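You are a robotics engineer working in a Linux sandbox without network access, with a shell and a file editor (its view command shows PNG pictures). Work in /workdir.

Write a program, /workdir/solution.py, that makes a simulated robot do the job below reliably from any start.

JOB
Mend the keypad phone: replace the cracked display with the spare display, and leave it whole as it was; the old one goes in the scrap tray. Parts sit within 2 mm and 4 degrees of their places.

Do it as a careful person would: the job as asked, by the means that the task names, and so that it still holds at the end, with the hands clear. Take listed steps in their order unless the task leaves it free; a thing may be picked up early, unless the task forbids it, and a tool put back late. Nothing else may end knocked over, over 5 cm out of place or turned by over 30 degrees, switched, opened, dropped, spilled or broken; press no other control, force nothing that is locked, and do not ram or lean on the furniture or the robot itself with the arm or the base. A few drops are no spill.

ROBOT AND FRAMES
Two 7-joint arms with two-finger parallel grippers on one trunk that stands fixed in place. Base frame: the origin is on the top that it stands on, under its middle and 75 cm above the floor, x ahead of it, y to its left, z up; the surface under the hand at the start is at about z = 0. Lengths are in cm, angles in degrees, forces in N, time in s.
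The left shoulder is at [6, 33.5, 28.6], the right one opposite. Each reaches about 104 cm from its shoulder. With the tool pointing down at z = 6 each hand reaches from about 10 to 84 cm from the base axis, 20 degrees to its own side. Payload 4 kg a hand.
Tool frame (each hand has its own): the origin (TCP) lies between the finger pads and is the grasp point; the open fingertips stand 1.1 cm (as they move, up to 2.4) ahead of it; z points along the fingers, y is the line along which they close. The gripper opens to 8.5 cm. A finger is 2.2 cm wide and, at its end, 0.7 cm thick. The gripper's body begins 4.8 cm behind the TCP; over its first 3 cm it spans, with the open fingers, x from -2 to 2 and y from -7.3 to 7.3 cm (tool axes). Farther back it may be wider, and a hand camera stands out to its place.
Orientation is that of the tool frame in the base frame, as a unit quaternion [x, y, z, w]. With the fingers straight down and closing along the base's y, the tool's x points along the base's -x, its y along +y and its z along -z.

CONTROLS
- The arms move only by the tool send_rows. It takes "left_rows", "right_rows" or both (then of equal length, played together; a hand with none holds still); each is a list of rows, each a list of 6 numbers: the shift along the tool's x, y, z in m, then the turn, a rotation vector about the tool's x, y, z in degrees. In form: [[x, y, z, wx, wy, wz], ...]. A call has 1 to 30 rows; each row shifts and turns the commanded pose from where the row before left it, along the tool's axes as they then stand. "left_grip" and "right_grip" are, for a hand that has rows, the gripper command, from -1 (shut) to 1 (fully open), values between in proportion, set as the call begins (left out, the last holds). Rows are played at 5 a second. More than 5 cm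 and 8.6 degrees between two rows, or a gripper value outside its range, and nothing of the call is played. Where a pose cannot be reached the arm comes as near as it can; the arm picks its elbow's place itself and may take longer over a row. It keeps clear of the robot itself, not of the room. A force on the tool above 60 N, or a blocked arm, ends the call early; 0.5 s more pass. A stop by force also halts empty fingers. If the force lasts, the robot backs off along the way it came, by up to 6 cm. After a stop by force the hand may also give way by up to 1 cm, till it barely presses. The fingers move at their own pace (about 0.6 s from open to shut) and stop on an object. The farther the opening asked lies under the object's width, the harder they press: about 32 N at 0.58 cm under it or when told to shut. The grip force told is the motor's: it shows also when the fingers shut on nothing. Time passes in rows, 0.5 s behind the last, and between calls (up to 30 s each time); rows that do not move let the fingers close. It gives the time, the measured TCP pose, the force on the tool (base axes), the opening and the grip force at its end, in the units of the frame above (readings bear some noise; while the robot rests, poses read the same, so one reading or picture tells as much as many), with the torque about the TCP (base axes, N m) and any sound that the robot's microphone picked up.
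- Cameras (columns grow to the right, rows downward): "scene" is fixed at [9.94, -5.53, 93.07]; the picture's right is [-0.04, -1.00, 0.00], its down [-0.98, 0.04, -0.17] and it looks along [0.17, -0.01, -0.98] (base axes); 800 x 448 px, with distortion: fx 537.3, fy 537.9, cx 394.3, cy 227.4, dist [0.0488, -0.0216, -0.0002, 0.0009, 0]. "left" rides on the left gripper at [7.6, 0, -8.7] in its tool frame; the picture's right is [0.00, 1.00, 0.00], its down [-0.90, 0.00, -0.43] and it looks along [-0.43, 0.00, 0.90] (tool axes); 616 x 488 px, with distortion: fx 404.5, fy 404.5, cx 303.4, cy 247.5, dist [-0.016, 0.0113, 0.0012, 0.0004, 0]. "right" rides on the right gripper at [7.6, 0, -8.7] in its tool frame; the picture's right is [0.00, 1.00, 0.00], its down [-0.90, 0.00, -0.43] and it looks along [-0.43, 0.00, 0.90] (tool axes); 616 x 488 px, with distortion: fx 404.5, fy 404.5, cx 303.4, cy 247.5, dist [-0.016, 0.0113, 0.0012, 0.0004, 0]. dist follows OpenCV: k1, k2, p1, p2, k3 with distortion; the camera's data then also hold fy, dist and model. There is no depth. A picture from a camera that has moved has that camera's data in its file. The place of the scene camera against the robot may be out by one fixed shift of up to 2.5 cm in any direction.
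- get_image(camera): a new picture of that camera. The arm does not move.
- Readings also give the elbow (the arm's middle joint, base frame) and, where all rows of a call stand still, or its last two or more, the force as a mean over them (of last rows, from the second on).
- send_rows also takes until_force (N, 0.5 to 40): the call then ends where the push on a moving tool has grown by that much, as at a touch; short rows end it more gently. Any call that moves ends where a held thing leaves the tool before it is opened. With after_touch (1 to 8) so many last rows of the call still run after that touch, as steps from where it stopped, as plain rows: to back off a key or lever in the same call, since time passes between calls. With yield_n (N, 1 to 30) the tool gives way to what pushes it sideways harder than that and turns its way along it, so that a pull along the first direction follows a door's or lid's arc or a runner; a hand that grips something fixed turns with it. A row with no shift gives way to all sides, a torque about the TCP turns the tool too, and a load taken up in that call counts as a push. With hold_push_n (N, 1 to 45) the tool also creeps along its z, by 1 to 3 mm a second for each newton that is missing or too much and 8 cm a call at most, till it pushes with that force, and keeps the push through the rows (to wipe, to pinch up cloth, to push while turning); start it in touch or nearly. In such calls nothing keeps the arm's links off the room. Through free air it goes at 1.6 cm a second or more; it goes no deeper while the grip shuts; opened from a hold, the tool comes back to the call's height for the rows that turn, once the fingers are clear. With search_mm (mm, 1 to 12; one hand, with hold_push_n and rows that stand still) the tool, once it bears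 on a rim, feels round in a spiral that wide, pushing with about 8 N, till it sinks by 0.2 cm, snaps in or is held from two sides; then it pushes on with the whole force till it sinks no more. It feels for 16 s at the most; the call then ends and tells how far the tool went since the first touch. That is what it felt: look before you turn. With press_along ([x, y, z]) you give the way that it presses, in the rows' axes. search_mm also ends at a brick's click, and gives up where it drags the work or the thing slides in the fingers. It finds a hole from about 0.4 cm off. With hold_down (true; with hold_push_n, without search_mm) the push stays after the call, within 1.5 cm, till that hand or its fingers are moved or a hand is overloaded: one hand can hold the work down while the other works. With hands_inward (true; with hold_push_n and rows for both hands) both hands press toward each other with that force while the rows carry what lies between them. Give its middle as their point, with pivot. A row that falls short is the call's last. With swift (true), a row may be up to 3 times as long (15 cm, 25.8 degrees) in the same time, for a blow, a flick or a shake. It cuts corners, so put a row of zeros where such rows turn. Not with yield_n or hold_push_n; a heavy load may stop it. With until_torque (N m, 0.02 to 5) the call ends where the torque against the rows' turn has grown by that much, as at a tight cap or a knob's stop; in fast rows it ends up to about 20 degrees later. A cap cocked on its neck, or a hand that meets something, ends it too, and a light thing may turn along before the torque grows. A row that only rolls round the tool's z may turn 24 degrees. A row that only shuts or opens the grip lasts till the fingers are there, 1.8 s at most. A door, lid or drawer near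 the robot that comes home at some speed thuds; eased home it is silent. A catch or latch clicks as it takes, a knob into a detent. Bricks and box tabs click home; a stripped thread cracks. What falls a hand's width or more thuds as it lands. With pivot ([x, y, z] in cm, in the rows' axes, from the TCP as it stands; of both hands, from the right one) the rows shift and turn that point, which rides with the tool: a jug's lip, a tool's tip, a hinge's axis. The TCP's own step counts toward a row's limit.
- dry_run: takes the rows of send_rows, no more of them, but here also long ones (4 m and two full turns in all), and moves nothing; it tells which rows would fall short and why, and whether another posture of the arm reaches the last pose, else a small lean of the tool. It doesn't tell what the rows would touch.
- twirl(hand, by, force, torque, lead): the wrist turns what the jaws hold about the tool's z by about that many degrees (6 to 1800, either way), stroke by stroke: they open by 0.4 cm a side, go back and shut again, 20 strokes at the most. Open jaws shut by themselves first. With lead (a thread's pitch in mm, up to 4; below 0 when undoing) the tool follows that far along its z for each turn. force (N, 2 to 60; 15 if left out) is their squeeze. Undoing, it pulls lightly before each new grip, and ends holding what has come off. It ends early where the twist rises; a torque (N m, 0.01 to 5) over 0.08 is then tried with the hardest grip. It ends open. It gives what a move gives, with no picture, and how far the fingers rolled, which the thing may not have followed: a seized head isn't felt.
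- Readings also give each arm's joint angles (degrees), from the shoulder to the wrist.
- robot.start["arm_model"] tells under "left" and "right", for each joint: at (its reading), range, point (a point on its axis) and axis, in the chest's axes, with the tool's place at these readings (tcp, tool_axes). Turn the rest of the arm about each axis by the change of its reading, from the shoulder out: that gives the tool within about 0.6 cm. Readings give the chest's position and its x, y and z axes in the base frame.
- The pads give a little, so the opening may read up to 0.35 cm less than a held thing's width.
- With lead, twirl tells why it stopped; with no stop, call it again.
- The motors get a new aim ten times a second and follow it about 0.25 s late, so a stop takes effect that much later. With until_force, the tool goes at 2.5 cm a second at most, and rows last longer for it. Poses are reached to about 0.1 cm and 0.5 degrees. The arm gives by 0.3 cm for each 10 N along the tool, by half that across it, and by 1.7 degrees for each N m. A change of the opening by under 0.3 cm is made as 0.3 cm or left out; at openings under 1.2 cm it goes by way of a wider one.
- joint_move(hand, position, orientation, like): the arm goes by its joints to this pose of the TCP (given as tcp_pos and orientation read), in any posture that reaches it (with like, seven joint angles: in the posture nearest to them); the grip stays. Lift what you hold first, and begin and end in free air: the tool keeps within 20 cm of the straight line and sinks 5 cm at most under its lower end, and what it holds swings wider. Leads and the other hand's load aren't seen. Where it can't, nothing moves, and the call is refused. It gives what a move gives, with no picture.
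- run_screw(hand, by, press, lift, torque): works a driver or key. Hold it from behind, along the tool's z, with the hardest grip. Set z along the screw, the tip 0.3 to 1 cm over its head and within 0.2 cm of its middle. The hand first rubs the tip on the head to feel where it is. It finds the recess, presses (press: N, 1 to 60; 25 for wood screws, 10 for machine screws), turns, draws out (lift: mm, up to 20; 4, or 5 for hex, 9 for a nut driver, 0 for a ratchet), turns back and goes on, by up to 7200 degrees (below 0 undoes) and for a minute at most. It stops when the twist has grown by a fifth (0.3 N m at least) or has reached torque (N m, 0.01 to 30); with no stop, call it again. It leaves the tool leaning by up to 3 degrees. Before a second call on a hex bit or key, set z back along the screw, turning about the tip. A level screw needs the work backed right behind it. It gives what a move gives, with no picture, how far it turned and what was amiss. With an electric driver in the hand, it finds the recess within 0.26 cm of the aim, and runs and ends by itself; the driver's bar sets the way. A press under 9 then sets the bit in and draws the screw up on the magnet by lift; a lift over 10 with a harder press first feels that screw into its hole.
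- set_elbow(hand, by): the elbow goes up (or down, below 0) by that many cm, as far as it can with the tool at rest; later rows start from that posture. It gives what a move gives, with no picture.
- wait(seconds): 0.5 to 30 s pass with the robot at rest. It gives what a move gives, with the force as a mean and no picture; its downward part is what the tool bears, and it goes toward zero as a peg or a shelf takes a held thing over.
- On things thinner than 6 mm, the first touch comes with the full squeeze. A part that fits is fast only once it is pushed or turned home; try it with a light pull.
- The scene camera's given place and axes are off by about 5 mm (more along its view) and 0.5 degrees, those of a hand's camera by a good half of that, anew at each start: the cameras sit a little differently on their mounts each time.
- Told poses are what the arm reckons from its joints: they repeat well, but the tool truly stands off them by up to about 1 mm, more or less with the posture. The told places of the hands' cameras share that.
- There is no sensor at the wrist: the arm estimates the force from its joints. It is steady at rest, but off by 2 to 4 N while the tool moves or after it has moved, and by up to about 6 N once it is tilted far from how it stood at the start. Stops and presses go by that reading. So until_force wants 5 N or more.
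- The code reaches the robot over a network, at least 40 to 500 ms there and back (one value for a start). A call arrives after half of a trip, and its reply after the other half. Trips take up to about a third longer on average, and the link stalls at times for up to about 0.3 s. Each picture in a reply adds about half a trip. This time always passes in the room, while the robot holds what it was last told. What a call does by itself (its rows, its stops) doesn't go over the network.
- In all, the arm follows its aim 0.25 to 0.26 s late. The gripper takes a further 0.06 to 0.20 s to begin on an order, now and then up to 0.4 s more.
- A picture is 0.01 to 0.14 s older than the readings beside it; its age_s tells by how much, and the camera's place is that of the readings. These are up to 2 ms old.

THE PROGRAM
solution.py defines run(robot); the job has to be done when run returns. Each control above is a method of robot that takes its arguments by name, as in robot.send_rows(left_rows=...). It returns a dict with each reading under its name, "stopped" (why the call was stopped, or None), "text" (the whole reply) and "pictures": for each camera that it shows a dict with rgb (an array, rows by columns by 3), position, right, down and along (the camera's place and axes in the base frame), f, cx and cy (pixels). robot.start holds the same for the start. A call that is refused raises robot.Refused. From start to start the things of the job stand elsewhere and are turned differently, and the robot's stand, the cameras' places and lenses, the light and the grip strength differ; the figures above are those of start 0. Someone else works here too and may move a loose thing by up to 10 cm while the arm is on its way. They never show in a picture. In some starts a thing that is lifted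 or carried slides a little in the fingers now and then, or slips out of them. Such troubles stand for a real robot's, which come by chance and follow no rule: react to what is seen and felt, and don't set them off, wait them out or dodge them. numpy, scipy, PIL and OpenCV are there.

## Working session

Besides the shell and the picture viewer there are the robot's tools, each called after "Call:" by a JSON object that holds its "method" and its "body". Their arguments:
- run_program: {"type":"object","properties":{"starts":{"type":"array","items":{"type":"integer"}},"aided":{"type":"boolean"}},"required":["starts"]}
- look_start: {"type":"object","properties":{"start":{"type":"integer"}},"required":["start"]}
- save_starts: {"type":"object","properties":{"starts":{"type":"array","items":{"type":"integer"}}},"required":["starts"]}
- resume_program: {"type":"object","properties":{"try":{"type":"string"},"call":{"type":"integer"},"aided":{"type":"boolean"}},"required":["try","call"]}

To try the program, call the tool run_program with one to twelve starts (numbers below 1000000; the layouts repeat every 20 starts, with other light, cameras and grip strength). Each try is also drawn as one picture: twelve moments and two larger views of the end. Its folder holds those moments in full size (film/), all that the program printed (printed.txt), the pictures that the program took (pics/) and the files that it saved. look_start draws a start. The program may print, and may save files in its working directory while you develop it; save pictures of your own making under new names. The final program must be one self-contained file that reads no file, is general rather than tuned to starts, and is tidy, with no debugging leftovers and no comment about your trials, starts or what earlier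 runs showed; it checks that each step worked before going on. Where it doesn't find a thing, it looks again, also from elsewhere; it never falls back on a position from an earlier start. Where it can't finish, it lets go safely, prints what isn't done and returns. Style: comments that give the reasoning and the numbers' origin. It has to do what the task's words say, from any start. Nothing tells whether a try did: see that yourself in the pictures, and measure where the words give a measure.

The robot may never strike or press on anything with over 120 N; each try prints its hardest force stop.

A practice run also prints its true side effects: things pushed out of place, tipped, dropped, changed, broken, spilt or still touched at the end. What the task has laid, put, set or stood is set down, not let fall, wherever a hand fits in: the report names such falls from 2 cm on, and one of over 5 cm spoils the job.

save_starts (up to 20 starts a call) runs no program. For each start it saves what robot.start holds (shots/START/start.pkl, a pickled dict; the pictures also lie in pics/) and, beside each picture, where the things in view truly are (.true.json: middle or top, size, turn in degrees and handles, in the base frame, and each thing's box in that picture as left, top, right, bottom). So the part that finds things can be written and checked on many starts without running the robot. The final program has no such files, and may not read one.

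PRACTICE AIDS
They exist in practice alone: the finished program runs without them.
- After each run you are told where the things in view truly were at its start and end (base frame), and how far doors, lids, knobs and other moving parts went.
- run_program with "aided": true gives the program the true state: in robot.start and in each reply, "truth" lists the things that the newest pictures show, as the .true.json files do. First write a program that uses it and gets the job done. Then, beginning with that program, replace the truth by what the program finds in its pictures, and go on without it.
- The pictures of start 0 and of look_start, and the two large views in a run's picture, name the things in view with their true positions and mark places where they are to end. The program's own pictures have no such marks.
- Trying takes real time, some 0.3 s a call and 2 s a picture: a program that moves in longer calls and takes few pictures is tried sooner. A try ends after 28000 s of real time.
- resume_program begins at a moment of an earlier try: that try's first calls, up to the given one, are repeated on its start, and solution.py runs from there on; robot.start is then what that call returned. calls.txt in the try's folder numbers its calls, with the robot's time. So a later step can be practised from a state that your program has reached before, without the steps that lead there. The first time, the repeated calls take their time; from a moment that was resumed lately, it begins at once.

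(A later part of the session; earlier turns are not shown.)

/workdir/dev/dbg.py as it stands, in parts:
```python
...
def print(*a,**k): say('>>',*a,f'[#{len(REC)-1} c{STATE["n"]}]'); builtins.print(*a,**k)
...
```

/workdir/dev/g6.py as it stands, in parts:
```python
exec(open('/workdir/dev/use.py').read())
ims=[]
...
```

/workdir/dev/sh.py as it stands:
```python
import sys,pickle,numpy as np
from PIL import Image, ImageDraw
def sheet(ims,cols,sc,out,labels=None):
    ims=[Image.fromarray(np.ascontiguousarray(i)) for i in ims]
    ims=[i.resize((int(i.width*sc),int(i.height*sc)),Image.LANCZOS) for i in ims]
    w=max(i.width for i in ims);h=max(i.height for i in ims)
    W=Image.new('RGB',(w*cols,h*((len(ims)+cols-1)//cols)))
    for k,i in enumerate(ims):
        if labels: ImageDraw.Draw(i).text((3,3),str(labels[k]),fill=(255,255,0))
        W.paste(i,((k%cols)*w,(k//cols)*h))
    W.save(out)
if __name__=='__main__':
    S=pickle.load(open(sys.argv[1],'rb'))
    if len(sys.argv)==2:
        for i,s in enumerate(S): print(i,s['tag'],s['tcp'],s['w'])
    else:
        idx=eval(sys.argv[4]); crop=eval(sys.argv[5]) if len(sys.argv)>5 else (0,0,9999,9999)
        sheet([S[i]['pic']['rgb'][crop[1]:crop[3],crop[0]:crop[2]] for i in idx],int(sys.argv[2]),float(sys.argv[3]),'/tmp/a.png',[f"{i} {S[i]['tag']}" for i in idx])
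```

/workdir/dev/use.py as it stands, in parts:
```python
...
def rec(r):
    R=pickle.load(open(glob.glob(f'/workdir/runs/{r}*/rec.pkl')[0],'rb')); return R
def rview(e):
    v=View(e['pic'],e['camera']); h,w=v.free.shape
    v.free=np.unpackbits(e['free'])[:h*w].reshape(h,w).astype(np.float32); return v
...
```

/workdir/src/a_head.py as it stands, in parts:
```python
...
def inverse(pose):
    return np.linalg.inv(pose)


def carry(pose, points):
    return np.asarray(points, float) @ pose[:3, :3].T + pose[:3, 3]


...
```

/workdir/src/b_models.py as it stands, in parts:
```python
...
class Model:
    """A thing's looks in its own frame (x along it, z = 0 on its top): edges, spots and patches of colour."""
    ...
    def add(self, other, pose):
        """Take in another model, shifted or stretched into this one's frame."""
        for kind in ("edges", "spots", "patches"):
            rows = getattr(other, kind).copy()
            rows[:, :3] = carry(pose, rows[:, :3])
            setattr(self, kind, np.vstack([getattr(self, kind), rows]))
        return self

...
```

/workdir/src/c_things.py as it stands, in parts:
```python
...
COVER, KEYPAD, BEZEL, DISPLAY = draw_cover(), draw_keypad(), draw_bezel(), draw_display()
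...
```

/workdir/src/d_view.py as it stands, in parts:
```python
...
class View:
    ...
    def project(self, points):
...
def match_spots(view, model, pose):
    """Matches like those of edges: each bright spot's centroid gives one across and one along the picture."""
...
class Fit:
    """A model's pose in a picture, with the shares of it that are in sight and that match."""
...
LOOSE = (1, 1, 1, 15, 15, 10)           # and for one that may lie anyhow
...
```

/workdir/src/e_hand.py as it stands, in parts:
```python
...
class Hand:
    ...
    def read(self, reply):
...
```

```bash
cd /workdir; F='grep -v -E "^    #|on phone"'; awk '/STEP fit the bezel/{p=1} p' runs/023_start10/log.txt | eval $F | cut -c1-150 | head -150
```

```text
STEP fit the bezel [call 133 t 154.0]
    #35 c136 BEZEL ['0.98/1.00', '0.98/1.00', '0.98/1.00']
  located bezel [ 30.026  12.648   1.301  -0.235   0.134 -31.143] TRUE [29.8, 12.9, 1.2] -31 t0
  at grip [ 0.04   0.036  0.023 -0.08   0.141 -0.181] False [-0.3 -0.1  1.2]
  gripped 4.29 23.4 [-0.9 -1.2  3.1]
    #36 c142 BEZEL ['0.95/0.77', '0.95/0.77', '0.95/0.77']
  hold [ 0.029 -0.009  0.144  0.706  0.047 -0.156] 4.29 TRUE [29.9, 12.9, 3.8] -31 t1
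>> fit the bezel: the bezel slipped out of the fingers [#36 c143]
STEP fit the bezel [call 143 t 164.9]
    #37 c146 BEZEL ['0.93/1.00', '0.93/1.00', '0.64/1.00']
    #38 c149 BEZEL ['0.98/1.00', '0.98/1.00', '0.98/1.00']
  located bezel [ 30.994   0.308   1.256 -18.141  -3.467 -18.288] TRUE [30.8, 0.3, 1.1] -19 t18
  at grip [ 0.021 -0.028  0.033 -0.227  0.051  0.082] False [0.  0.  2.4]
  gripped 4.32 23.3 [1.2 0.2 1.8]
    #39 c155 BEZEL ['0.86/0.78', '0.85/0.78', '0.85/0.78']
  hold [ 0.029 -0.006  0.017 -0.487  0.068  0.377] 4.32 TRUE [30.8, 0.3, 4.6] -19 t18
    #40 c157 BEZEL ['0.95/0.78', '0.95/0.78', '0.55/0.79']
  hold [ 0.022 -0.002  0.02  -0.131  0.335  0.103] 4.32 TRUE [31.2, -5.0, 3.6] 0 t1
    #40 c157 PHONE ['0.91/1.00', '0.91/1.00', '0.91/1.00']
    #41 c159 BEZEL ['0.72/0.80', '0.72/0.80', '0.72/0.80']
  hold [ 0.041 -0.005 -0.006  0.102 -0.069  0.19 ] 4.32 TRUE [31.2, -5.0, 2.9] 0 t0
    #41 c159 PHONE ['0.89/0.96', '0.89/0.96', '0.89/0.96']
    #42 c162 BEZEL ['0.98/0.78', '0.98/0.78', '0.98/0.78']
  hold [ 0.027 -0.006  0.025 -0.028  0.206  0.211] 4.32 TRUE [31.2, -4.9, 2.3] 0 t0
    #42 c162 PHONE ['0.89/0.90', '0.89/0.90', '0.89/0.90']
  TOUCH bezel 0.038 [0.11  0.105 0.098 0.093] True
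    < heard: snap >
  pushed [ 0.033 -0.033 -0.048 -0.065  0.135 -0.021]
    #43 c168 BEZEL ['0.97/1.00', '0.97/1.00', '0.97/1.00']
  located bezel [31.457 -4.984  2.339  0.018  0.453 -0.148] TRUE [31.2, -5.0, 2.2] 0 t0
    #43 c168 PHONE ['0.97/1.00', '0.97/1.00', '0.97/1.00']
  CHECK bezel 0.003 [-0.035 -0.037 -0.09  -0.092]
STEP fit the keypad [call 168 t 191.5]
    #44 c171 KEYPAD ['0.98/1.00', '0.98/1.00', '0.98/1.00']
  located keypad [ 27.142   7.738   1.682  -0.235   0.111 -31.412] TRUE [27.2, 7.8, 1.4] -31 t0
  at grip [ 0.021  0.012  0.021  0.11  -0.031 -0.088] False [1.7 0.2 0.9]
  gripped 3.68 23.2 [1.8 0.  0.8]
    #45 c177 KEYPAD ['0.94/0.91', '0.94/0.91', '0.94/0.91']
  hold [-0.005 -0.005  0.066  0.109  0.562 -0.004] 3.68 TRUE [27.1, 7.8, 3.8] -31 t0
    #46 c179 KEYPAD ['0.90/0.91', '0.90/0.91', '0.90/0.91']
  hold [-0.001 -0.006  0.051 -0.166  0.803 -0.123] 3.68 TRUE [26.2, -4.9, 3.7] 0 t0
    #46 c179 PHONE ['0.97/0.48', '0.97/0.48', '0.97/0.48']
    #47 c181 KEYPAD ['0.87/0.91', '0.87/0.91', '0.87/0.91']
  hold [-0.002 -0.006  0.053 -0.217  0.691 -0.133] 3.68 TRUE [26.3, -5.0, 2.9] 0 t1
    #47 c181 PHONE ['0.97/0.50', '0.97/0.50', '0.97/0.50']
    #48 c184 KEYPAD ['0.91/0.91', '0.91/0.91', '0.91/0.91']
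  hold [-0.003 -0.006  0.053 -0.159  0.825 -0.11 ] 3.68 TRUE [26.2, -5.0, 2.4] 0 t0
    #48 c184 PHONE ['0.94/0.55', '0.94/0.55', '0.94/0.55']
  TOUCH keypad 0.071 [0.137 0.122 0.108 0.093] True
    #49 c187 KEYPAD ['0.87/0.91', '0.86/0.91', '0.86/0.91']
  hold [-0.004 -0.006  0.054 -0.253  0.74  -0.135] 3.68 TRUE [26.4, -5.0, 2.7] 0 t1
    #49 c187 PHONE ['0.97/0.55', '0.97/0.55', '0.97/0.55']
  TOUCH keypad 0.079 [0.393 0.408 0.417 0.433] True
    #50 c190 KEYPAD ['0.91/0.91', '0.91/0.91', '0.91/0.91']
  hold [-0.003 -0.006  0.052 -0.231  0.798 -0.134] 3.68 TRUE [26.3, -5.0, 2.4] 0 t0
    #50 c190 PHONE ['0.96/0.55', '0.96/0.55', '0.96/0.55']
  TOUCH keypad 0.028 [0.142 0.124 0.128 0.111] True
    #51 c195 KEYPAD ['0.92/1.00', '0.92/1.00', '0.92/1.00']
  located keypad [26.243 -4.989  2.686 -0.502 -0.322  0.13 ] TRUE [26.3, -5.0, 2.4] 0 t1
    #51 c195 PHONE ['0.95/0.56', '0.95/0.56', '0.95/0.56']
  CHECK keypad 0.02 [0.065 0.042 0.114 0.091]
>> fit the keypad: the keypad is not down on its seat [#51 c195]
STEP fit the keypad [call 195 t 218.0]
    #52 c198 KEYPAD ['0.96/1.00', '0.96/1.00', '0.96/1.00']
  located keypad [26.262 -4.987  2.677 -0.601 -0.342  0.108] TRUE [26.3, -5.0, 2.4] 0 t1
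    #52 c198 PHONE ['0.96/0.56', '0.96/0.56', '0.96/0.56']
  CHECK keypad 0.014 [0.084 0.057 0.126 0.099]
  at grip [-0.008  0.027  0.005 -0.229  0.114  0.106] False [ 1.6 -1.4  1.2]
  gripped 3.68 22.7 [ 1.4 -1.6  1.4]
    #53 c204 KEYPAD ['0.95/0.91', '0.95/0.91', '0.95/0.91']
  hold [-0.061 -0.005  0.06  -0.383  0.273  0.069] 3.68 TRUE [26.3, -5.0, 3.7] 0 t1
    #54 c206 KEYPAD ['0.95/0.91', '0.95/0.91', '0.95/0.91']
  hold [-0.062 -0.005  0.061 -0.377  0.264  0.078] 3.68 TRUE [26.4, -5.0, 3.7] 0 t1
    #54 c206 PHONE ['0.97/0.47', '0.97/0.47', '0.97/0.47']
    #55 c208 KEYPAD ['0.95/0.91', '0.95/0.91', '0.95/0.91']
  hold [-0.061 -0.005  0.061 -0.361  0.1    0.077] 3.68 TRUE [26.3, -5.0, 3.0] 0 t0
    #55 c208 PHONE ['0.96/0.50', '0.96/0.50', '0.96/0.50']
    #56 c211 KEYPAD ['0.96/0.91', '0.96/0.91', '0.96/0.91']
  hold [-0.065 -0.005  0.065 -0.376  0.297  0.074] 3.68 TRUE [26.3, -4.9, 2.4] 0 t1
    #56 c211 PHONE ['0.97/0.55', '0.97/0.55', '0.97/0.55']
  TOUCH keypad 0.066 [0.174 0.168 0.162 0.157] True
    #57 c214 KEYPAD ['0.94/0.91', '0.94/0.91', '0.94/0.91']
  hold [-0.06  -0.006  0.057 -0.325  0.153  0.012] 3.68 TRUE [26.4, -5.0, 2.4] 0 t1
    #57 c214 PHONE ['0.99/0.55', '0.99/0.55', '0.99/0.55']
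  TOUCH keypad 0.033 [0.142 0.158 0.179 0.195] True
    #58 c219 KEYPAD ['0.92/1.00', '0.92/1.00', '0.92/1.00']
  located keypad [26.302 -4.995  2.694 -0.291 -0.836 -0.018] TRUE [26.4, -5.0, 2.4] 0 t1
    #58 c219 PHONE ['0.99/0.55', '0.99/0.55', '0.99/0.55']
  CHECK keypad 0.094 [0.062 0.055 0.154 0.148]
>> fit the keypad: the keypad is not down on its seat [#58 c219]
STEP fit the keypad [call 219 t 239.6]
    #59 c222 KEYPAD ['0.94/1.00', '0.94/1.00', '0.94/1.00']
  located keypad [26.305 -4.985  2.703 -0.283 -0.872 -0.052] TRUE [26.4, -5.0, 2.4] 0 t1
    #59 c222 PHONE ['0.99/0.55', '0.99/0.55', '0.99/0.55']
  CHECK keypad 0.092 [0.061 0.05  0.158 0.146]
  at grip [-0.015 -0.015  0.051  0.344  0.229  0.061] False [0.6 0.1 2.1]
  gripped 3.68 22.6 [0.4 0.  2.6]
    #60 c228 KEYPAD ['0.96/0.91', '0.96/0.91', '0.96/0.91']
  hold [-0.031 -0.006  0.112  0.036 -0.489  0.071] 3.68 TRUE [26.5, -5.0, 3.7] 0 t1
    #61 c230 KEYPAD ['0.96/0.91', '0.96/0.91', '0.96/0.91']
  hold [-0.031 -0.006  0.112  0.024 -0.466  0.057] 3.68 TRUE [26.3, -4.9, 3.7] 0 t0
    #61 c230 PHONE ['0.96/0.48', '0.96/0.48', '0.96/0.48']
    #62 c232 KEYPAD ['0.94/0.91', '0.94/0.91', '0.94/0.91']
  hold [-0.03  -0.006  0.111  0.009 -0.646  0.055] 3.68 TRUE [26.3, -5.0, 2.9] 0 t1
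    #62 c232 PHONE ['0.99/0.50', '0.99/0.50', '0.99/0.50']
    #63 c235 KEYPAD ['0.98/0.91', '0.98/0.91', '0.98/0.91']
  hold [-0.033 -0.006  0.115  0.05  -0.494  0.067] 3.68 TRUE [26.3, -5.0, 2.4] 0 t0
    #63 c235 PHONE ['0.99/0.55', '0.99/0.55', '0.99/0.55']
  TOUCH keypad 0.026 [0.162 0.158 0.165 0.161] True
    #64 c240 KEYPAD ['0.94/1.00', '0.94/1.00', '0.94/1.00']
  located keypad [26.239 -5.032  2.708 -0.512 -0.868  0.183] TRUE [26.3, -5.0, 2.4] 0 t1
    #64 c240 PHONE ['0.97/0.55', '0.97/0.55', '0.97/0.55']
  CHECK keypad 0.053 [0.075 0.052 0.174 0.151]
>> fit the keypad: the keypad is not down on its seat [#64 c240]
STEP fit the bezel [call 240 t 256.7]
    #65 c243 KEYPAD ['0.92/1.00', '0.92/1.00', '0.92/1.00']
  located keypad [26.271 -4.991  2.714 -0.445 -1.039  0.132] TRUE [26.3, -5.0, 2.4] 0 t1
  at grip [ 0.022 -0.049  0.052 -0.115 -0.    -0.215] False [ 1.1 -1.1  0.1]
  gripped 3.68 23.0 [ 1.1 -1.1  0.1]
    #66 c249 KEYPAD ['0.95/0.91', '0.95/0.91', '0.95/0.91']
  hold [-0.026 -0.005  0.089 -0.607 -0.198 -0.066] 3.68 TRUE [26.4, -5.0, 3.7] 0 t1
    #67 c252 KEYPAD ['0.93/0.91', '0.93/0.91', '0.93/0.91']
  hold [-0.034 -0.004  0.103 -0.436 -0.243  0.009] 3.68 TRUE [27.3, 7.8, 3.6] -31 t1
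  lowered True [-0.067 -0.012 -0.171  0.056  0.101 -0.013] [1.2 1.2 2.1]
    #68 c260 KEYPAD ['0.98/1.00', '0.98/1.00', '0.98/1.00']
  located keypad [ 27.275   7.716   1.665  -0.446   0.167 -31.211] TRUE [27.3, 7.8, 1.4] -31 t0
    #69 c263 BEZEL ['0.98/1.00', '0.98/1.00', '0.98/1.00']
  located bezel [31.506 -5.019  2.317  0.002  0.374  0.08 ] TRUE [31.3, -5.0, 2.2] 0 t0
    #69 c263 PHONE ['0.97/1.00', '0.97/1.00', '0.97/1.00']
  CHECK bezel 0.005 [-0.033 -0.039 -0.09  -0.096]
STEP fit the keypad [call 263 t 275.5]
    #70 c266 KEYPAD ['0.98/1.00', '0.98/1.00', '0.98/1.00']
  located keypad [ 27.26    7.734   1.691  -0.307   0.341 -31.178] TRUE [27.3, 7.8, 1.4] -31 t0
  at grip [ 0.083  0.003 -0.021  0.221 -0.062 -0.074] False [0.8 0.8 1.7]
  gripped 3.01 0.2 [-0.3  1.2  6.7]
>> fit the keypad: the fingers closed badly on the keypad [#70 c270]
STEP fit the keypad [call 270 t 285.4]
    #71 c274 KEYPAD ['0.98/1.00', '0.98/1.00', '0.98/1.00']
  located keypad [ 27.181   7.571   1.697  -0.462   0.19  -31.467] TRUE [27.2, 7.6, 1.4] -31 t0
  at grip [ 0.038  0.022 -0.054  0.031  0.11   0.109] False [-0.3 -0.5  0.8]
  gripped 3.68 22.0 [-0.1 -0.8  0. ]
    #72 c280 KEYPAD ['0.94/0.91', '0.94/0.91', '0.94/0.91']
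  hold [ 0.01  -0.005  0.096 -0.317  0.536  0.129] 3.68 TRUE [27.2, 7.5, 3.8] -31 t0
    #73 c282 KEYPAD ['0.92/0.91', '0.92/0.91', '0.91/0.91']
  hold [ 0.017 -0.006  0.075 -0.585  0.644 -0.024] 3.68 TRUE [26.3, -5.0, 3.7] 0 t1
    #73 c282 PHONE ['0.96/0.47', '0.96/0.47', '0.96/0.47']
    #74 c284 KEYPAD ['0.91/0.91', '0.91/0.91', '0.91/0.91']
  hold [ 0.019 -0.006  0.074 -0.553  0.488 -0.016] 3.68 TRUE [26.3, -5.1, 3.0] 0 t1
    #74 c284 PHONE ['0.97/0.50', '0.97/0.50', '0.97/0.50']
    #75 c287 KEYPAD ['0.95/0.91', '0.95/0.91', '0.94/0.91']
```

```bash
cd /workdir && grep -B7 -A3 -E "closed badly|slipped" runs/023_start19/log.txt | grep -v -E "^    #" | cut -c1-150; echo ======; grep -B9 -A6 -E "slipped" runs/023_start2/log.txt | grep -v -E "^    #"| cut -c1-150; echo =====;  awk '/STEP fit the spare/{p=1} /STEP fit the bezel/{p=0} p' runs/023_start8/log.txt | grep -v -E "^    #"| cut -c1-150
```

```text
  located keypad [26.172 -9.977  2.755  0.151 -0.046  0.08 ] TRUE [26.2, -10.0, 2.3] 0 t0
  on phone [-0.024 -0.005  0.008  0.129 -0.03  -0.   ] phone [28.802 -9.968  2.002  0.021 -0.016  0.081]
  first heights [0.002 0.012 0.005 0.014]
  at grip [ 0.002  0.027 -0.036  0.115  0.    -0.149] False [0.2 0.5 1.3]
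  gripped 3.04 0.0 [ 0.3 -1.2  4.2]
>> take off the keypad: the fingers closed badly on the keypad [#15 c54]
STEP take off the keypad [call 54 t 79.5]
  located keypad [26.235 -9.876  2.729  0.152 -0.104  0.25 ] TRUE [26.2, -9.9, 2.3] 0 t0
--
  located cracked display [31.477 -9.867  2.398  0.02   0.086  0.293] TRUE [31.4, -9.9, 2.2] 0 t0
  on phone [-0.055  0.024  0.017 -0.039  0.032 -0.046] phone [28.851 -9.906  1.963  0.059  0.055  0.338]
  first heights [0.02  0.017 0.017 0.015]
  at grip [-0.033 -0.023 -0.032  0.114  0.115  0.064] False [-0.7 -0.4  1.2]
  gripped 3.6 26.0 [0.7 0.4 4.6]
>> put the cracked display in the scrap tray: the cracked display slipped out of the fingers [#26 c107]
STEP put the cracked display in the scrap tray [call 107 t 140.2]
    stopped: e held thing left the tool; the commanded pose is now the measured one [31.45 -9.87  5.32] [1.3 0.4 1. ]
--
  on phone [-0.003 -0.006  0.013  0.367 -0.292  0.094] phone [ 28.883 -10.02    1.949   0.074   0.051   0.348]
  CHECK bezel 0.01 [0.01  0.012 0.03  0.033]
STEP fit the keypad [call 181 t 236.4]
  located keypad [ 26.989   1.75    1.795  -0.076  -0.348 -33.016] TRUE [26.9, 1.7, 1.4] -33 t0
  at grip [ 0.024 -0.016  0.023 -0.012  0.362  0.086] False [0.9 0.4 1.6]
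  gripped 2.92 0.7 [0.1 0.5 8.7]
>> fit the keypad: the fingers closed badly on the keypad [#48 c188]
STEP fit the keypad [call 188 t 246.1]
  located keypad [ 27.112   1.949   1.766   0.161  -0.186 -32.657] TRUE [27.1, 1.9, 1.4] -33 t0
======
  located bezel [31.505 -5.083  2.351 -0.193  0.063 -0.355] TRUE [31.2, -5.0, 2.2] 0 t0
  on phone [-0.003 -0.001  0.01  -0.209  0.052 -0.15 ] phone [28.812 -5.072  1.898  0.016  0.011 -0.205]
  CHECK bezel 0.008 [ 0.003  0.002 -0.018 -0.018]
STEP fit the keypad [call 149 t 170.7]
  located keypad [43.302 10.568  1.735 -0.382 -0.157 21.162] TRUE [43.3, 10.6, 1.4] 21 t0
  at grip [-0.016  0.017 -0.016  0.071  0.246 -0.267] False [-0.4  0.1  0.2]
  gripped 3.63 27.0 [ 0.  -0.1  0.4]
>> fit the keypad: the keypad slipped out of the fingers [#39 c159]
STEP fit the keypad [call 159 t 181.8]
  located keypad [43.352 10.542  1.737 -0.391 -0.22  21.454] TRUE [43.3, 10.6, 1.4] 22 t0
  at grip [-0.02   0.001  0.065 -0.247  0.07  -0.222] False [-0.1  0.3  0.5]
  gripped 3.63 26.9 [-0.2 -0.4  0. ]
=====
STEP fit the spare display [call 113 t 125.8]
  located spare display [ 11.81    9.674   1.524  -0.003   0.228 -11.586] TRUE [11.8, 9.7, 1.3] -11 t0
  at grip [-0.009 -0.043 -0.076 -0.012 -0.114 -0.108] False [0.4 1.3 0.4]
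  gripped 3.6 40.9 [0.2 1.2 0.3]
  hold [-0.067  0.007  0.136 -2.906  0.285  0.028] 3.6 TRUE [11.7, 9.7, 3.8] -11 t3
  hold [-0.067  0.004  0.141 -2.716  0.325  0.116] 3.6 TRUE [26.5, -4.9, 3.8] 0 t0
  on phone [-0.027  0.053  1.623  0.575  0.128 -0.191] phone [23.858 -5.004  1.98   0.032 -0.028 -0.033]
  hold [-0.067  0.005  0.14  -2.759  0.341  0.114] 3.6 TRUE [26.5, -4.9, 2.8] 0 t0
  on phone [-0.02   0.061  0.691 -0.022  0.235 -0.186] phone [23.828 -4.989  1.961  0.014 -0.003 -0.038]
  hold [-0.066  0.005  0.14  -2.748  0.314  0.109] 3.6 TRUE [26.5, -5.1, 2.4] 0 t0
  on phone [-0.01  -0.11   0.287 -0.168 -0.133 -0.175] phone [23.828 -4.991  1.974  0.056 -0.005 -0.063]
  TOUCH spare display 0.116 [0.288 0.277 0.298 0.287] True
  hold [-0.066  0.005  0.141 -2.775  0.322  0.104] 3.6 TRUE [26.5, -4.9, 2.5] 0 t0
  on phone [-0.002  0.091  0.364  0.09   0.036  0.153] phone [23.856 -5.     1.956 -0.    -0.057 -0.165]
  TOUCH spare display 0.097 [0.362 0.368 0.359 0.365] True
  hold [-0.066  0.005  0.14  -2.762  0.315  0.102] 3.6 TRUE [26.5, -5.0, 2.5] 0 t0
  on phone [-0.042  0.035  0.371  0.096 -0.059  0.247] phone [23.836 -5.03   2.002  0.005  0.03  -0.26 ]
  TOUCH spare display 0.05 [0.366 0.372 0.371 0.377] True
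  located spare display [26.483 -5.19   2.472 -2.029  0.171 -0.26 ] TRUE [26.5, -5.2, 2.2] 0 t2
  on phone [-0.024 -0.132  0.068 -2.037  0.204 -0.005] phone [23.828 -5.046  1.982  0.007 -0.038 -0.254]
  CHECK spare display 0.133 [0.135 0.004 0.136 0.005]
>> fit the spare display: the spare display is not down on its seat [#37 c140]
STEP fit the spare display [call 140 t 155.4]
  located spare display [26.518 -5.174  2.471 -1.948  0.103 -0.214] TRUE [26.5, -5.2, 2.2] 0 t2
  on phone [-0.02  -0.134  0.066 -1.98   0.131  0.022] phone [23.859 -5.029  1.983  0.032 -0.032 -0.236]
  CHECK spare display 0.136 [0.128 0.001 0.135 0.007]
  at grip [-0.053 -0.086 -0.009  0.114 -0.115 -0.098] False [-0.5  2.5  1.3]
  gripped 3.6 40.8 [-0.5  3.2  3.2]
  hold [-0.089 -0.002  0.009 -0.59  -0.243 -0.036] 3.6 TRUE [26.4, -5.2, 3.6] 0 t1
  hold [-0.09  -0.002  0.01  -0.538 -0.23  -0.024] 3.6 TRUE [26.6, -5.0, 3.6] 0 t0
  on phone [ 0.065 -0.006  1.448  0.147  0.258  0.059] phone [23.852 -5.084  1.972  0.002 -0.029 -0.197]
  hold [-0.088 -0.002  0.008 -0.564 -0.237 -0.032] 3.6 TRUE [26.5, -5.1, 2.8] 0 t0
  on phone [ 0.016 -0.013  0.635  0.025 -0.183 -0.   ] phone [23.811 -5.048  1.966 -0.017  0.062 -0.261]
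  hold [-0.089 -0.002  0.008 -0.557 -0.238 -0.037] 3.6 TRUE [26.5, -5.1, 2.3] 0 t0
  on phone [-0.002 -0.08   0.135  0.129  0.233  0.031] phone [23.839 -5.031  1.974  0.001 -0.011 -0.182]
  TOUCH spare display 0.081 [0.14  0.148 0.122 0.13 ] True
  hold [-0.088 -0.002  0.008 -0.562 -0.242 -0.044] 3.6 TRUE [26.5, -4.9, 2.3] 0 t0
  on phone [-0.013  0.105  0.15  -0.076 -0.22  -0.03 ] phone [23.844 -5.031  1.977 -0.027 -0.021 -0.244]
  TOUCH spare display 0.106 [0.144 0.139 0.161 0.156] True
  hold [-0.088 -0.002  0.008 -0.567 -0.246 -0.05 ] 3.6 TRUE [26.5, -5.0, 2.3] 0 t0
  on phone [ 0.011 -0.027  0.156  0.12   0.248  0.018] phone [23.856 -5.038  1.982 -0.001 -0.034 -0.296]
  TOUCH spare display 0.027 [0.161 0.169 0.142 0.15 ] True
  located spare display [26.537 -5.092  2.398 -0.161  0.171 -0.362] TRUE [26.5, -5.0, 2.2] 0 t0
  on phone [-0.005 -0.026  0.001 -0.191  0.242 -0.062] phone [23.863 -5.051  1.974  0.03  -0.072 -0.3  ]
  CHECK spare display 0.029 [ 0.011 -0.005  0.009 -0.007]
```

```bash
cd /workdir && awk '/STEP fit the bezel \[call 240/{p=1} p' runs/023_start10/log.txt | grep -v -E "^    #" | tail -n +18 | cut -c1-150; echo; grep -h -E "first heights" runs/023_*/log.txt; grep -E "on phone|located|first" runs/023_start10/log.txt | head -24 | cut -c1-150; grep -h "TOUCH keypad\|CHECK keypad" runs/023_start{2,8,19}/log.txt;  grep -E "on phone" runs/023_start10/log.txt | awk '{print}' | sed -n 9,30p | cut -c1-130
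```

```text
  located keypad [ 27.181   7.571   1.697  -0.462   0.19  -31.467] TRUE [27.2, 7.6, 1.4] -31 t0
  at grip [ 0.038  0.022 -0.054  0.031  0.11   0.109] False [-0.3 -0.5  0.8]
  gripped 3.68 22.0 [-0.1 -0.8  0. ]
  hold [ 0.01  -0.005  0.096 -0.317  0.536  0.129] 3.68 TRUE [27.2, 7.5, 3.8] -31 t0
  hold [ 0.017 -0.006  0.075 -0.585  0.644 -0.024] 3.68 TRUE [26.3, -5.0, 3.7] 0 t1
  on phone [-0.037  0.035  1.423 -0.042  0.036 -0.1  ] phone [28.811 -5.09   1.872 -0.085  0.149  0.191]
  hold [ 0.019 -0.006  0.074 -0.553  0.488 -0.016] 3.68 TRUE [26.3, -5.1, 3.0] 0 t1
  on phone [ 0.026 -0.038  0.732 -0.092 -0.08  -0.143] phone [28.834 -5.059  1.858 -0.117  0.225  0.012]
  hold [ 0.016 -0.006  0.078 -0.57   0.687 -0.001] 3.68 TRUE [26.3, -5.0, 2.4] 0 t1
  on phone [-0.053  0.018  0.116 -0.18   0.043 -0.067] phone [28.832 -5.04   1.884 -0.046  0.3    0.067]
  TOUCH keypad 0.055 [0.124 0.111 0.12  0.107] True
  hold [ 0.017 -0.006  0.076 -0.567  0.492 -0.02 ] 3.68 TRUE [26.4, -5.0, 2.7] 0 t1
  on phone [ 0.052  0.017  0.425 -0.046 -0.14  -0.101] phone [28.836 -5.035  1.874 -0.063  0.288  0.081]
  TOUCH keypad 0.056 [0.421 0.417 0.434 0.43 ] True
  hold [ 0.014 -0.006  0.08  -0.588  0.686 -0.021] 3.68 TRUE [26.3, -5.1, 2.4] 0 t1
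  on phone [-0.048 -0.036  0.122  0.272  0.311 -0.083] phone [28.848 -5.057  1.871 -0.058  0.261 -0.047]
  TOUCH keypad 0.051 [0.127 0.147 0.098 0.118] True
  located keypad [26.248 -5.095  2.644 -0.483  0.205 -0.107] TRUE [26.3, -5.0, 2.3] 0 t0
  on phone [ 0.007 -0.028  0.022 -0.372 -0.045 -0.097] phone [28.844 -5.069  1.864 -0.11   0.249 -0.011]
  CHECK keypad 0.032 [0.085 0.066 0.072 0.054]
>> fit the keypad: the keypad is not down on its seat [#78 c298]
STEP fit the keypad [call 298 t 310.8]
  located keypad [26.259 -5.093  2.645 -0.384  0.249 -0.111] TRUE [26.3, -5.0, 2.3] 0 t0
  on phone [ 0.016 -0.027 -0.004 -0.339 -0.184 -0.11 ] phone [28.843 -5.067  1.883 -0.044  0.433 -0.002]
  CHECK keypad 0.032 [0.051 0.035 0.052 0.035]
STEP fit the cover [call 301 t 312.2]
  located cover [ 32.099  18.673   1.687  -0.317  -1.205 -30.364] TRUE [32.1, 18.7, 1.4] -30 t0
  at grip [ 0.08  -0.039 -0.023  0.     0.     0.014] False [-0.3 -1.4  0.5]
  gripped 4.99 23.4 [ 0.  -1.2  0.6]
  hold [ 0.06   0.001  0.018 -0.253  0.128 -0.069] 4.99 TRUE [32.1, 18.7, 4.1] -30 t0
>> fit the cover: the cover slipped out of the fingers [#81 c311]
STEP fit the cover [call 311 t 324.4]
  located cover [ 28.899  -1.982   2.406 -26.32    1.066   2.66 ] TRUE [28.9, -2.1, 2.1] 3 t26
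  at grip [ 0.027  0.048  0.024 -0.066  0.198 -0.048] False [ 1.6 -0.7  2.8]
  gripped 4.99 23.7 [ 0.5 -0.5  2.6]
  hold [ 0.031 -0.005 -0.019  0.879 -0.605  0.056] 4.99 TRUE [28.9, -2.1, 5.0] 3 t25
  hold [ 0.026  0.007  0.004  0.874 -0.345  0.13 ] 4.99 TRUE [28.9, -5.1, 3.8] 0 t0
  on phone [ 0.01  -0.041  1.648 -0.099  0.478  0.243] phone [28.821 -5.049  1.857 -0.171  0.21   0.111]
  hold [ 0.037 -0.003 -0.02   0.781 -0.491 -0.028] 4.99 TRUE [28.9, -5.1, 2.9] 0 t0
  on phone [ 0.019 -0.038  0.656 -0.032 -0.191 -0.335] phone [28.857 -5.048  1.895 -0.219  0.271 -0.037]
  hold [ 0.002 -0.009  0.017  0.411 -0.721 -0.028] 4.99 TRUE [28.9, -5.0, 2.3] 0 t0
  on phone [-0.008 -0.012  0.148 -0.43  -0.272  0.229] phone [28.834 -5.056  1.891 -0.189  0.124 -0.024]
  TOUCH cover 0.036 [0.139 0.101 0.194 0.156] True
    < heard: snap >
  pushed [-0.027  0.032 -0.252 -0.316 -0.272  0.228]
  located cover [28.806 -5.016  2.568 -0.366  0.085  0.257] TRUE [28.8, -5.0, 2.2] 0 t0
  on phone [-0.009 -0.003  0.008 -0.156  0.007  0.181] phone [28.813 -5.016  1.921 -0.209  0.078  0.076]
  CHECK cover 0.021 [ 0.019 -0.008 -0.035 -0.062]
>> The phone is whole again with the spare display, and the cracked one is in the scrap tray. [#88 c338]

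  first heights [-0.004  0.01   0.049  0.063]
  first heights [-0.051 -0.059 -0.034 -0.043]
  first heights [0.029 0.03  0.054 0.056]
  first heights [-0.037 -0.021 -0.03  -0.014]
  first heights [0.013 0.05  0.003 0.04 ]
  first heights [0.002 0.012 0.005 0.014]
  first heights [-0.023  0.002 -0.018  0.007]
  first heights [0.02  0.017 0.017 0.015]
  first heights [0.038 0.041 0.036 0.039]
  first heights [-0.027 -0.061 -0.01  -0.043]
  first heights [0.018 0.002 0.033 0.018]
  first heights [-0.032 -0.049 -0.044 -0.061]
  first heights [0.022 0.027 0.032 0.037]
  first heights [ 0.004 -0.01   0.007 -0.007]
  first heights [0.008 0.01  0.03  0.032]
  first heights [ 0.005  0.008 -0.012 -0.008]
  located cover [28.892 -4.995  2.583 -0.031 -0.388 -0.068] TRUE [28.8, -5.0, 2.2] 0 t0
  located cover [28.857 -4.991  2.594  0.168 -0.31  -0.122] TRUE [28.8, -5.0, 2.2] 0 t0
  on phone [ 0.014 -0.003  0.029  0.156 -0.262 -0.014] phone [28.844 -4.988  1.925  0.012 -0.049 -0.108]
  first heights [-0.004  0.01   0.049  0.063]
  located cover [ 32.116  18.565   1.755   0.168  -0.555 -31.047] TRUE [32.0, 18.6, 1.4] -31 t0
  located keypad [26.267 -5.002  2.659 -0.112 -0.215 -0.074] TRUE [26.2, -5.0, 2.3] 0 t0
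  on phone [ 0.012 -0.028 -0.047 -0.118 -0.176 -0.03 ] phone [28.862 -4.976  1.962  0.007 -0.039 -0.044]
  first heights [-0.051 -0.059 -0.034 -0.043]
  located keypad [ 27.207   7.731   1.712  -0.289  -0.408 -31.567] TRUE [27.2, 7.7, 1.4] -31 t0
  located bezel [31.529 -4.967  2.357  0.105 -0.383  0.058] TRUE [31.2, -5.0, 2.2] 0 t0
  on phone [-0.009 -0.005  0.042  0.025 -0.291  0.038] phone [28.843 -4.963  1.867  0.079 -0.093  0.02 ]
  first heights [0.029 0.03  0.054 0.056]
  located bezel [ 30.103  12.685   1.36   -0.238  -0.154 -31.116] TRUE [29.8, 12.9, 1.2] -31 t0
  located cracked display [31.541 -4.943  2.274  0.333 -0.149  0.148] TRUE [31.5, -5.0, 2.2] 0 t0
  on phone [ 0.     0.009 -0.025  0.242 -0.09   0.143] phone [28.862 -4.952  1.877  0.091 -0.059  0.005]
  first heights [-0.037 -0.021 -0.03  -0.014]
  located spare display [ 19.548  14.741   1.418  -0.182   0.358 -31.137] TRUE [19.6, 14.8, 1.3] -31 t0
  on phone [ 0.144  0.06   1.798  0.519 -0.108  0.002] phone [28.737 -5.016  1.96   0.005  0.095  0.016]
  on phone [ 0.018  0.107  0.733  0.044  0.197 -0.059] phone [28.772 -5.068  1.929 -0.072  0.187  0.029]
  on phone [ 0.043  0.001  0.488  0.157  0.297 -0.051] phone [28.768 -5.048  1.893 -0.04   0.103  0.036]
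  located spare display [31.419 -5.012  2.287 -0.371  0.503 -0.14 ] TRUE [31.5, -5.0, 2.2] 0 t0
  on phone [-0.028 -0.015 -0.041 -0.419  0.419 -0.234] phone [28.765 -5.     1.912  0.048  0.085  0.093]
  located bezel [ 30.026  12.648   1.301  -0.235   0.134 -31.143] TRUE [29.8, 12.9, 1.2] -31 t0
  located bezel [ 30.994   0.308   1.256 -18.141  -3.467 -18.288] TRUE [30.8, 0.3, 1.1] -19 t18
  TOUCH keypad 0.006 [0.095 0.085 0.095 0.085] True
  CHECK keypad 0.038 [-0.001  0.    -0.007 -0.006]
  TOUCH keypad 0.053 [0.025 0.02  0.02  0.015] True
  TOUCH keypad 0.043 [0.019 0.05  0.024 0.056] True
  CHECK keypad 0.025 [-0.007 -0.006 -0.005 -0.004]
  TOUCH keypad 0.07 [0.148 0.159 0.149 0.16 ] True
  TOUCH keypad 0.052 [0.112 0.115 0.091 0.093] True
  CHECK keypad 0.03 [ 0.004 -0.007  0.011 -0.   ]
  on phone [ 0.026  0.013  1.39   0.417  0.541 -0.088] phone [28.752 -4.97   1.906  0.026  0.023  0.078]
  on phone [ 0.044 -0.024  0.638  0.078 -0.157 -0.051] phone [28.78  -4.962  1.915  0.025  0.088  0.011]
  on phone [ 0.003  0.038  0.102 -0.065  0.135 -0.021] phone [28.757 -4.974  1.911  0.037  0.071  0.003]
  on phone [ 0.003 -0.003 -0.021 -0.006  0.335  0.013] phone [28.758 -4.974  1.923  0.023  0.118 -0.161]
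  on phone [-0.034  0.015  1.413 -0.014  0.294 -0.214] phone [28.785 -4.969  1.906 -0.036  0.166 -0.023]
  on phone [ 0.024 -0.001  0.697  0.07  -0.232 -0.32 ] phone [28.787 -5.011  1.88  -0.054  0.237 -0.042]
  on phone [-0.062  0.006  0.115 -0.204  0.312  0.234] phone [28.798 -4.987  1.861 -0.073  0.284 -0.002]
  on phone [ 0.066 -0.012  0.413  0.211 -0.262 -0.354] phone [28.794 -4.985  1.883 -0.117  0.316 -0.009]
  on phone [-0.023 -0.     0.126 -0.241  0.143  0.138] phone [28.813 -4.988  1.898 -0.107  0.31   0.07 ]
  on phone [ 0.02   0.005  0.031 -0.431 -0.704  0.012] phone [28.824 -4.99   1.892 -0.072  0.382  0.115]
  on phone [ 0.013  0.005  0.044 -0.494 -0.63  -0.011] phone [28.851 -4.988  1.874 -0.108  0.289  0.117]
  on phone [ 0.058 -0.001  1.43  -0.019  0.17  -0.066] phone [28.844 -4.995  1.878 -0.128  0.209  0.144]
  on phone [-0.018 -0.068  0.736 -0.099  0.095 -0.052] phone [28.839 -4.979  1.87  -0.032  0.235  0.015]
  on phone [-0.024  0.065  0.165 -0.077  0.123 -0.022] phone [28.831 -4.964  1.857 -0.069  0.403 -0.017]
  on phone [ 0.031 -0.002  0.168  0.216 -0.408 -0.043] phone [28.853 -4.992  1.884 -0.082  0.217 -0.06 ]
  on phone [ 0.092 -0.004  0.058 -0.205 -1.181 -0.05 ] phone [28.811 -4.991  1.875 -0.086  0.345  0.03 ]
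  on phone [ 0.091 -0.009  0.057 -0.273 -1.222 -0.015] phone [28.815 -4.978  1.884 -0.009  0.35  -0.038]
  on phone [-0.056  0.064  1.415  0.105  0.319  0.016] phone [28.827 -5.032  1.882 -0.081  0.247  0.041]
  on phone [-0.045 -0.001  0.652  0.339 -0.17  -0.107] phone [28.863 -5.022  1.865 -0.1    0.211  0.162]
  on phone [ 0.018  0.022  0.161 -0.06  -0.035 -0.092] phone [28.813 -5.04   1.884 -0.119  0.343  0.16 ]
  on phone [ 0.051  0.018  0.066 -0.432 -1.248 -0.017] phone [28.788 -5.042  1.879 -0.083  0.381  0.197]
  on phone [-0.001 -0.004 -0.022 -0.054  0.359 -0.023] phone [28.811 -5.019  1.897  0.057  0.015  0.102]
```

```bash
cd /workdir && ls runs/023_start8; sed -n 121,160p runs/023_start8/calls.txt | cut -c1-220; for r in 023_start19 023_start2 023_start8 023_start10; do echo $r; grep -A4 "located keypad" runs/$r/log.txt | grep -c . >/dev/null; python3 - <<E
import re
L=open('runs/$r/log.txt').read().split('\n')
import numpy as np
num=lambda s:np.array(s[s.index('[')+1:s.index(']')].split(),float)
cur=None
for i,l in enumerate(L):
    if 'located' in l: cur=l.split()[1]
    if 'at grip' in l and cur=='keypad':
        g=num(l); w=L[i+1].split()[1:3]
        if 'hold' in L[i+3]: h=num(L[i+3]); print('  ',w,(h-g)[[0,2]].round(3),h[2],h[4])
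E
done
```

```text
calls.txt
film
film.png
log.txt
pics
printed.txt
rec.pkl
solution.py
121 138.8 s send_rows
122 138.9 s get_image
123 140.9 s send_rows
124 141.1 s get_image
125 142.5 s send_rows
126 142.6 s get_image
127 143.7 s send_rows
128 145.8 s send_rows
129 145.9 s get_image
130 147.2 s send_rows
131 149.1 s send_rows
132 149.1 s get_image
133 150.2 s send_rows
134 152.3 s send_rows
135 152.4 s get_image
136 153.7 s send_rows
137 153.8 s dry_run
138 154.5 s send_rows
139 155.4 s send_rows
140 155.5 s get_image
141 155.9 s dry_run
142 156.7 s send_rows
143 156.8 s get_image
144 158.8 s send_rows
145 161.0 s send_rows
146 162.5 s send_rows
147 164.1 s send_rows
148 164.8 s send_rows
149 164.9 s get_image
150 165.8 s send_rows
151 165.9 s get_image
152 167.2 s send_rows
153 167.2 s get_image
154 168.4 s send_rows
155 170.8 s send_rows
156 170.8 s get_image
157 172.2 s send_rows
158 174.4 s send_rows
159 174.5 s get_image
160 175.7 s send_rows
023_start19
   ['3.68', '25.4'] [-0.049  0.1  ] 0.048 0.245
   ['3.68', '26.0'] [-0.084  0.125] 0.199 0.169
023_start2
   ['3.66', '27.1'] [-0.053  0.073] 0.075 0.015
   ['3.63', '26.9'] [0.007 0.013] 0.078 -0.138
023_start8
   ['3.64', '39.1'] [ 0.064 -0.099] -0.078 -0.235
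   ['3.64', '38.7'] [ 0.005 -0.044] -0.085 -0.204
023_start10
   ['3.68', '22.3'] [-0.09   0.081] 0.139 0.019
   ['3.68', '23.2'] [-0.026  0.045] 0.066 0.562
   ['3.68', '22.7'] [-0.053  0.055] 0.06 0.273
   ['3.68', '22.6'] [-0.016  0.061] 0.112 -0.489
   ['3.68', '23.0'] [-0.048  0.037] 0.089 -0.198
   ['3.68', '22.0'] [-0.028  0.15 ] 0.096 0.536
```

```bash
cd /workdir && cat > dev/h1.py <<'E'
exec(open('/workdir/dev/use.py').read())
import re
num=lambda s:np.array(s[s.index('[')+1:s.index(']')].split(),float)
for r in sys.argv[1:]:
    R=rec(r); L=open(glob.glob(f'runs/{r}*/log.txt')[0]).read().split('\n'); cur=None
    for i,l in enumerate(L):
        if 'located' in l: cur=l.split()[1]; kloc=int(re.search(r'#(\d+)',L[i-1]).group(1))
        if 'at grip' in l and cur=='keypad' and 'hold' in L[i+3]:
            F=float(L[i+1].split()[2]); k=int(re.search(r'#(\d+)',L[i+2]).group(1)); g=num(l)
            e=R[k]; v=rview(e); T0=e['finds'][0][1][0][0]; out=[]
            for s in (0.94,0.95,0.96,0.97,0.98):
                M=Model(5.3,4.2,.72).add(KEYPAD,np.diag([1,s,1,1])); f=Fit(v,M,T0,LOOSE,(3,2,2,2))
                pl,w,fo,c=match_spots(v,M,f.pose); miss=(v.project(carry(f.pose,pl))*w).sum(1)-fo
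                out.append((s,np.sqrt(np.mean(miss**2)),(inverse(T0)@f.pose)[2,3],(inverse(T0)@f.pose)[0,3]))
            out=np.array(out); p=np.polyfit(out[:,0],out[:,1]**2,2); h=num(L[i+3])
            print(r,F,'best stretch by residual',round(-p[1]/2/p[0],4),'by z',round(np.interp(0,-(out[:,2]+h[2]-g[2]),out[:,0]),4),'by x',round(np.interp(0,out[:,3]+h[0]-g[0],out[:,0]),4),'hooke',round(1-.00135*F,4), 'dz/ds',np.polyfit(out[:,0],out[:,2],1)[0].round(1),np.polyfit(out[:,0],out[:,3],1)[0].round(1))
E
python3 dev/h1.py 023_start19 023_start2 023_start8 023_start10
```

```text
023_start19 25.4 best stretch by residual 0.9627 by z 0.9677 by x 0.9646 hooke 0.9657 dz/ds -10.2 7.3
023_start19 26.0 best stretch by residual 0.9931 by z 0.9704 by x 0.9694 hooke 0.9649 dz/ds -9.6 6.9
023_start2 27.1 best stretch by residual 0.9621 by z 0.965 by x 0.9654 hooke 0.9634 dz/ds -10.1 6.9
023_start2 26.9 best stretch by residual 0.9457 by z 0.9593 by x 0.9571 hooke 0.9637 dz/ds -10.2 7.1
023_start8 39.1 best stretch by residual 0.9639 by z 0.9485 by x 0.9497 hooke 0.9472 dz/ds -10.2 7.4
023_start8 38.7 best stretch by residual 0.9699 by z 0.9536 by x 0.957 hooke 0.9478 dz/ds -10.2 7.4
023_start10 22.3 best stretch by residual 0.9726 by z 0.9662 by x 0.9708 hooke 0.9699 dz/ds -9.5 6.5
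023_start10 23.2 best stretch by residual 0.9597 by z 0.9629 by x 0.9623 hooke 0.9687 dz/ds -9.1 6.0
023_start10 22.7 best stretch by residual 0.9648 by z 0.9634 by x 0.9658 hooke 0.9694 dz/ds -9.5 6.1
023_start10 22.6 best stretch by residual 0.9601 by z 0.9642 by x 0.9606 hooke 0.9695 dz/ds -9.5 6.0
023_start10 23.0 best stretch by residual 0.9602 by z 0.9617 by x 0.9654 hooke 0.9689 dz/ds -9.5 6.1
023_start10 22.0 best stretch by residual 0.959 by z 0.9735 by x 0.9623 hooke 0.9703 dz/ds -9.3 6.1
```

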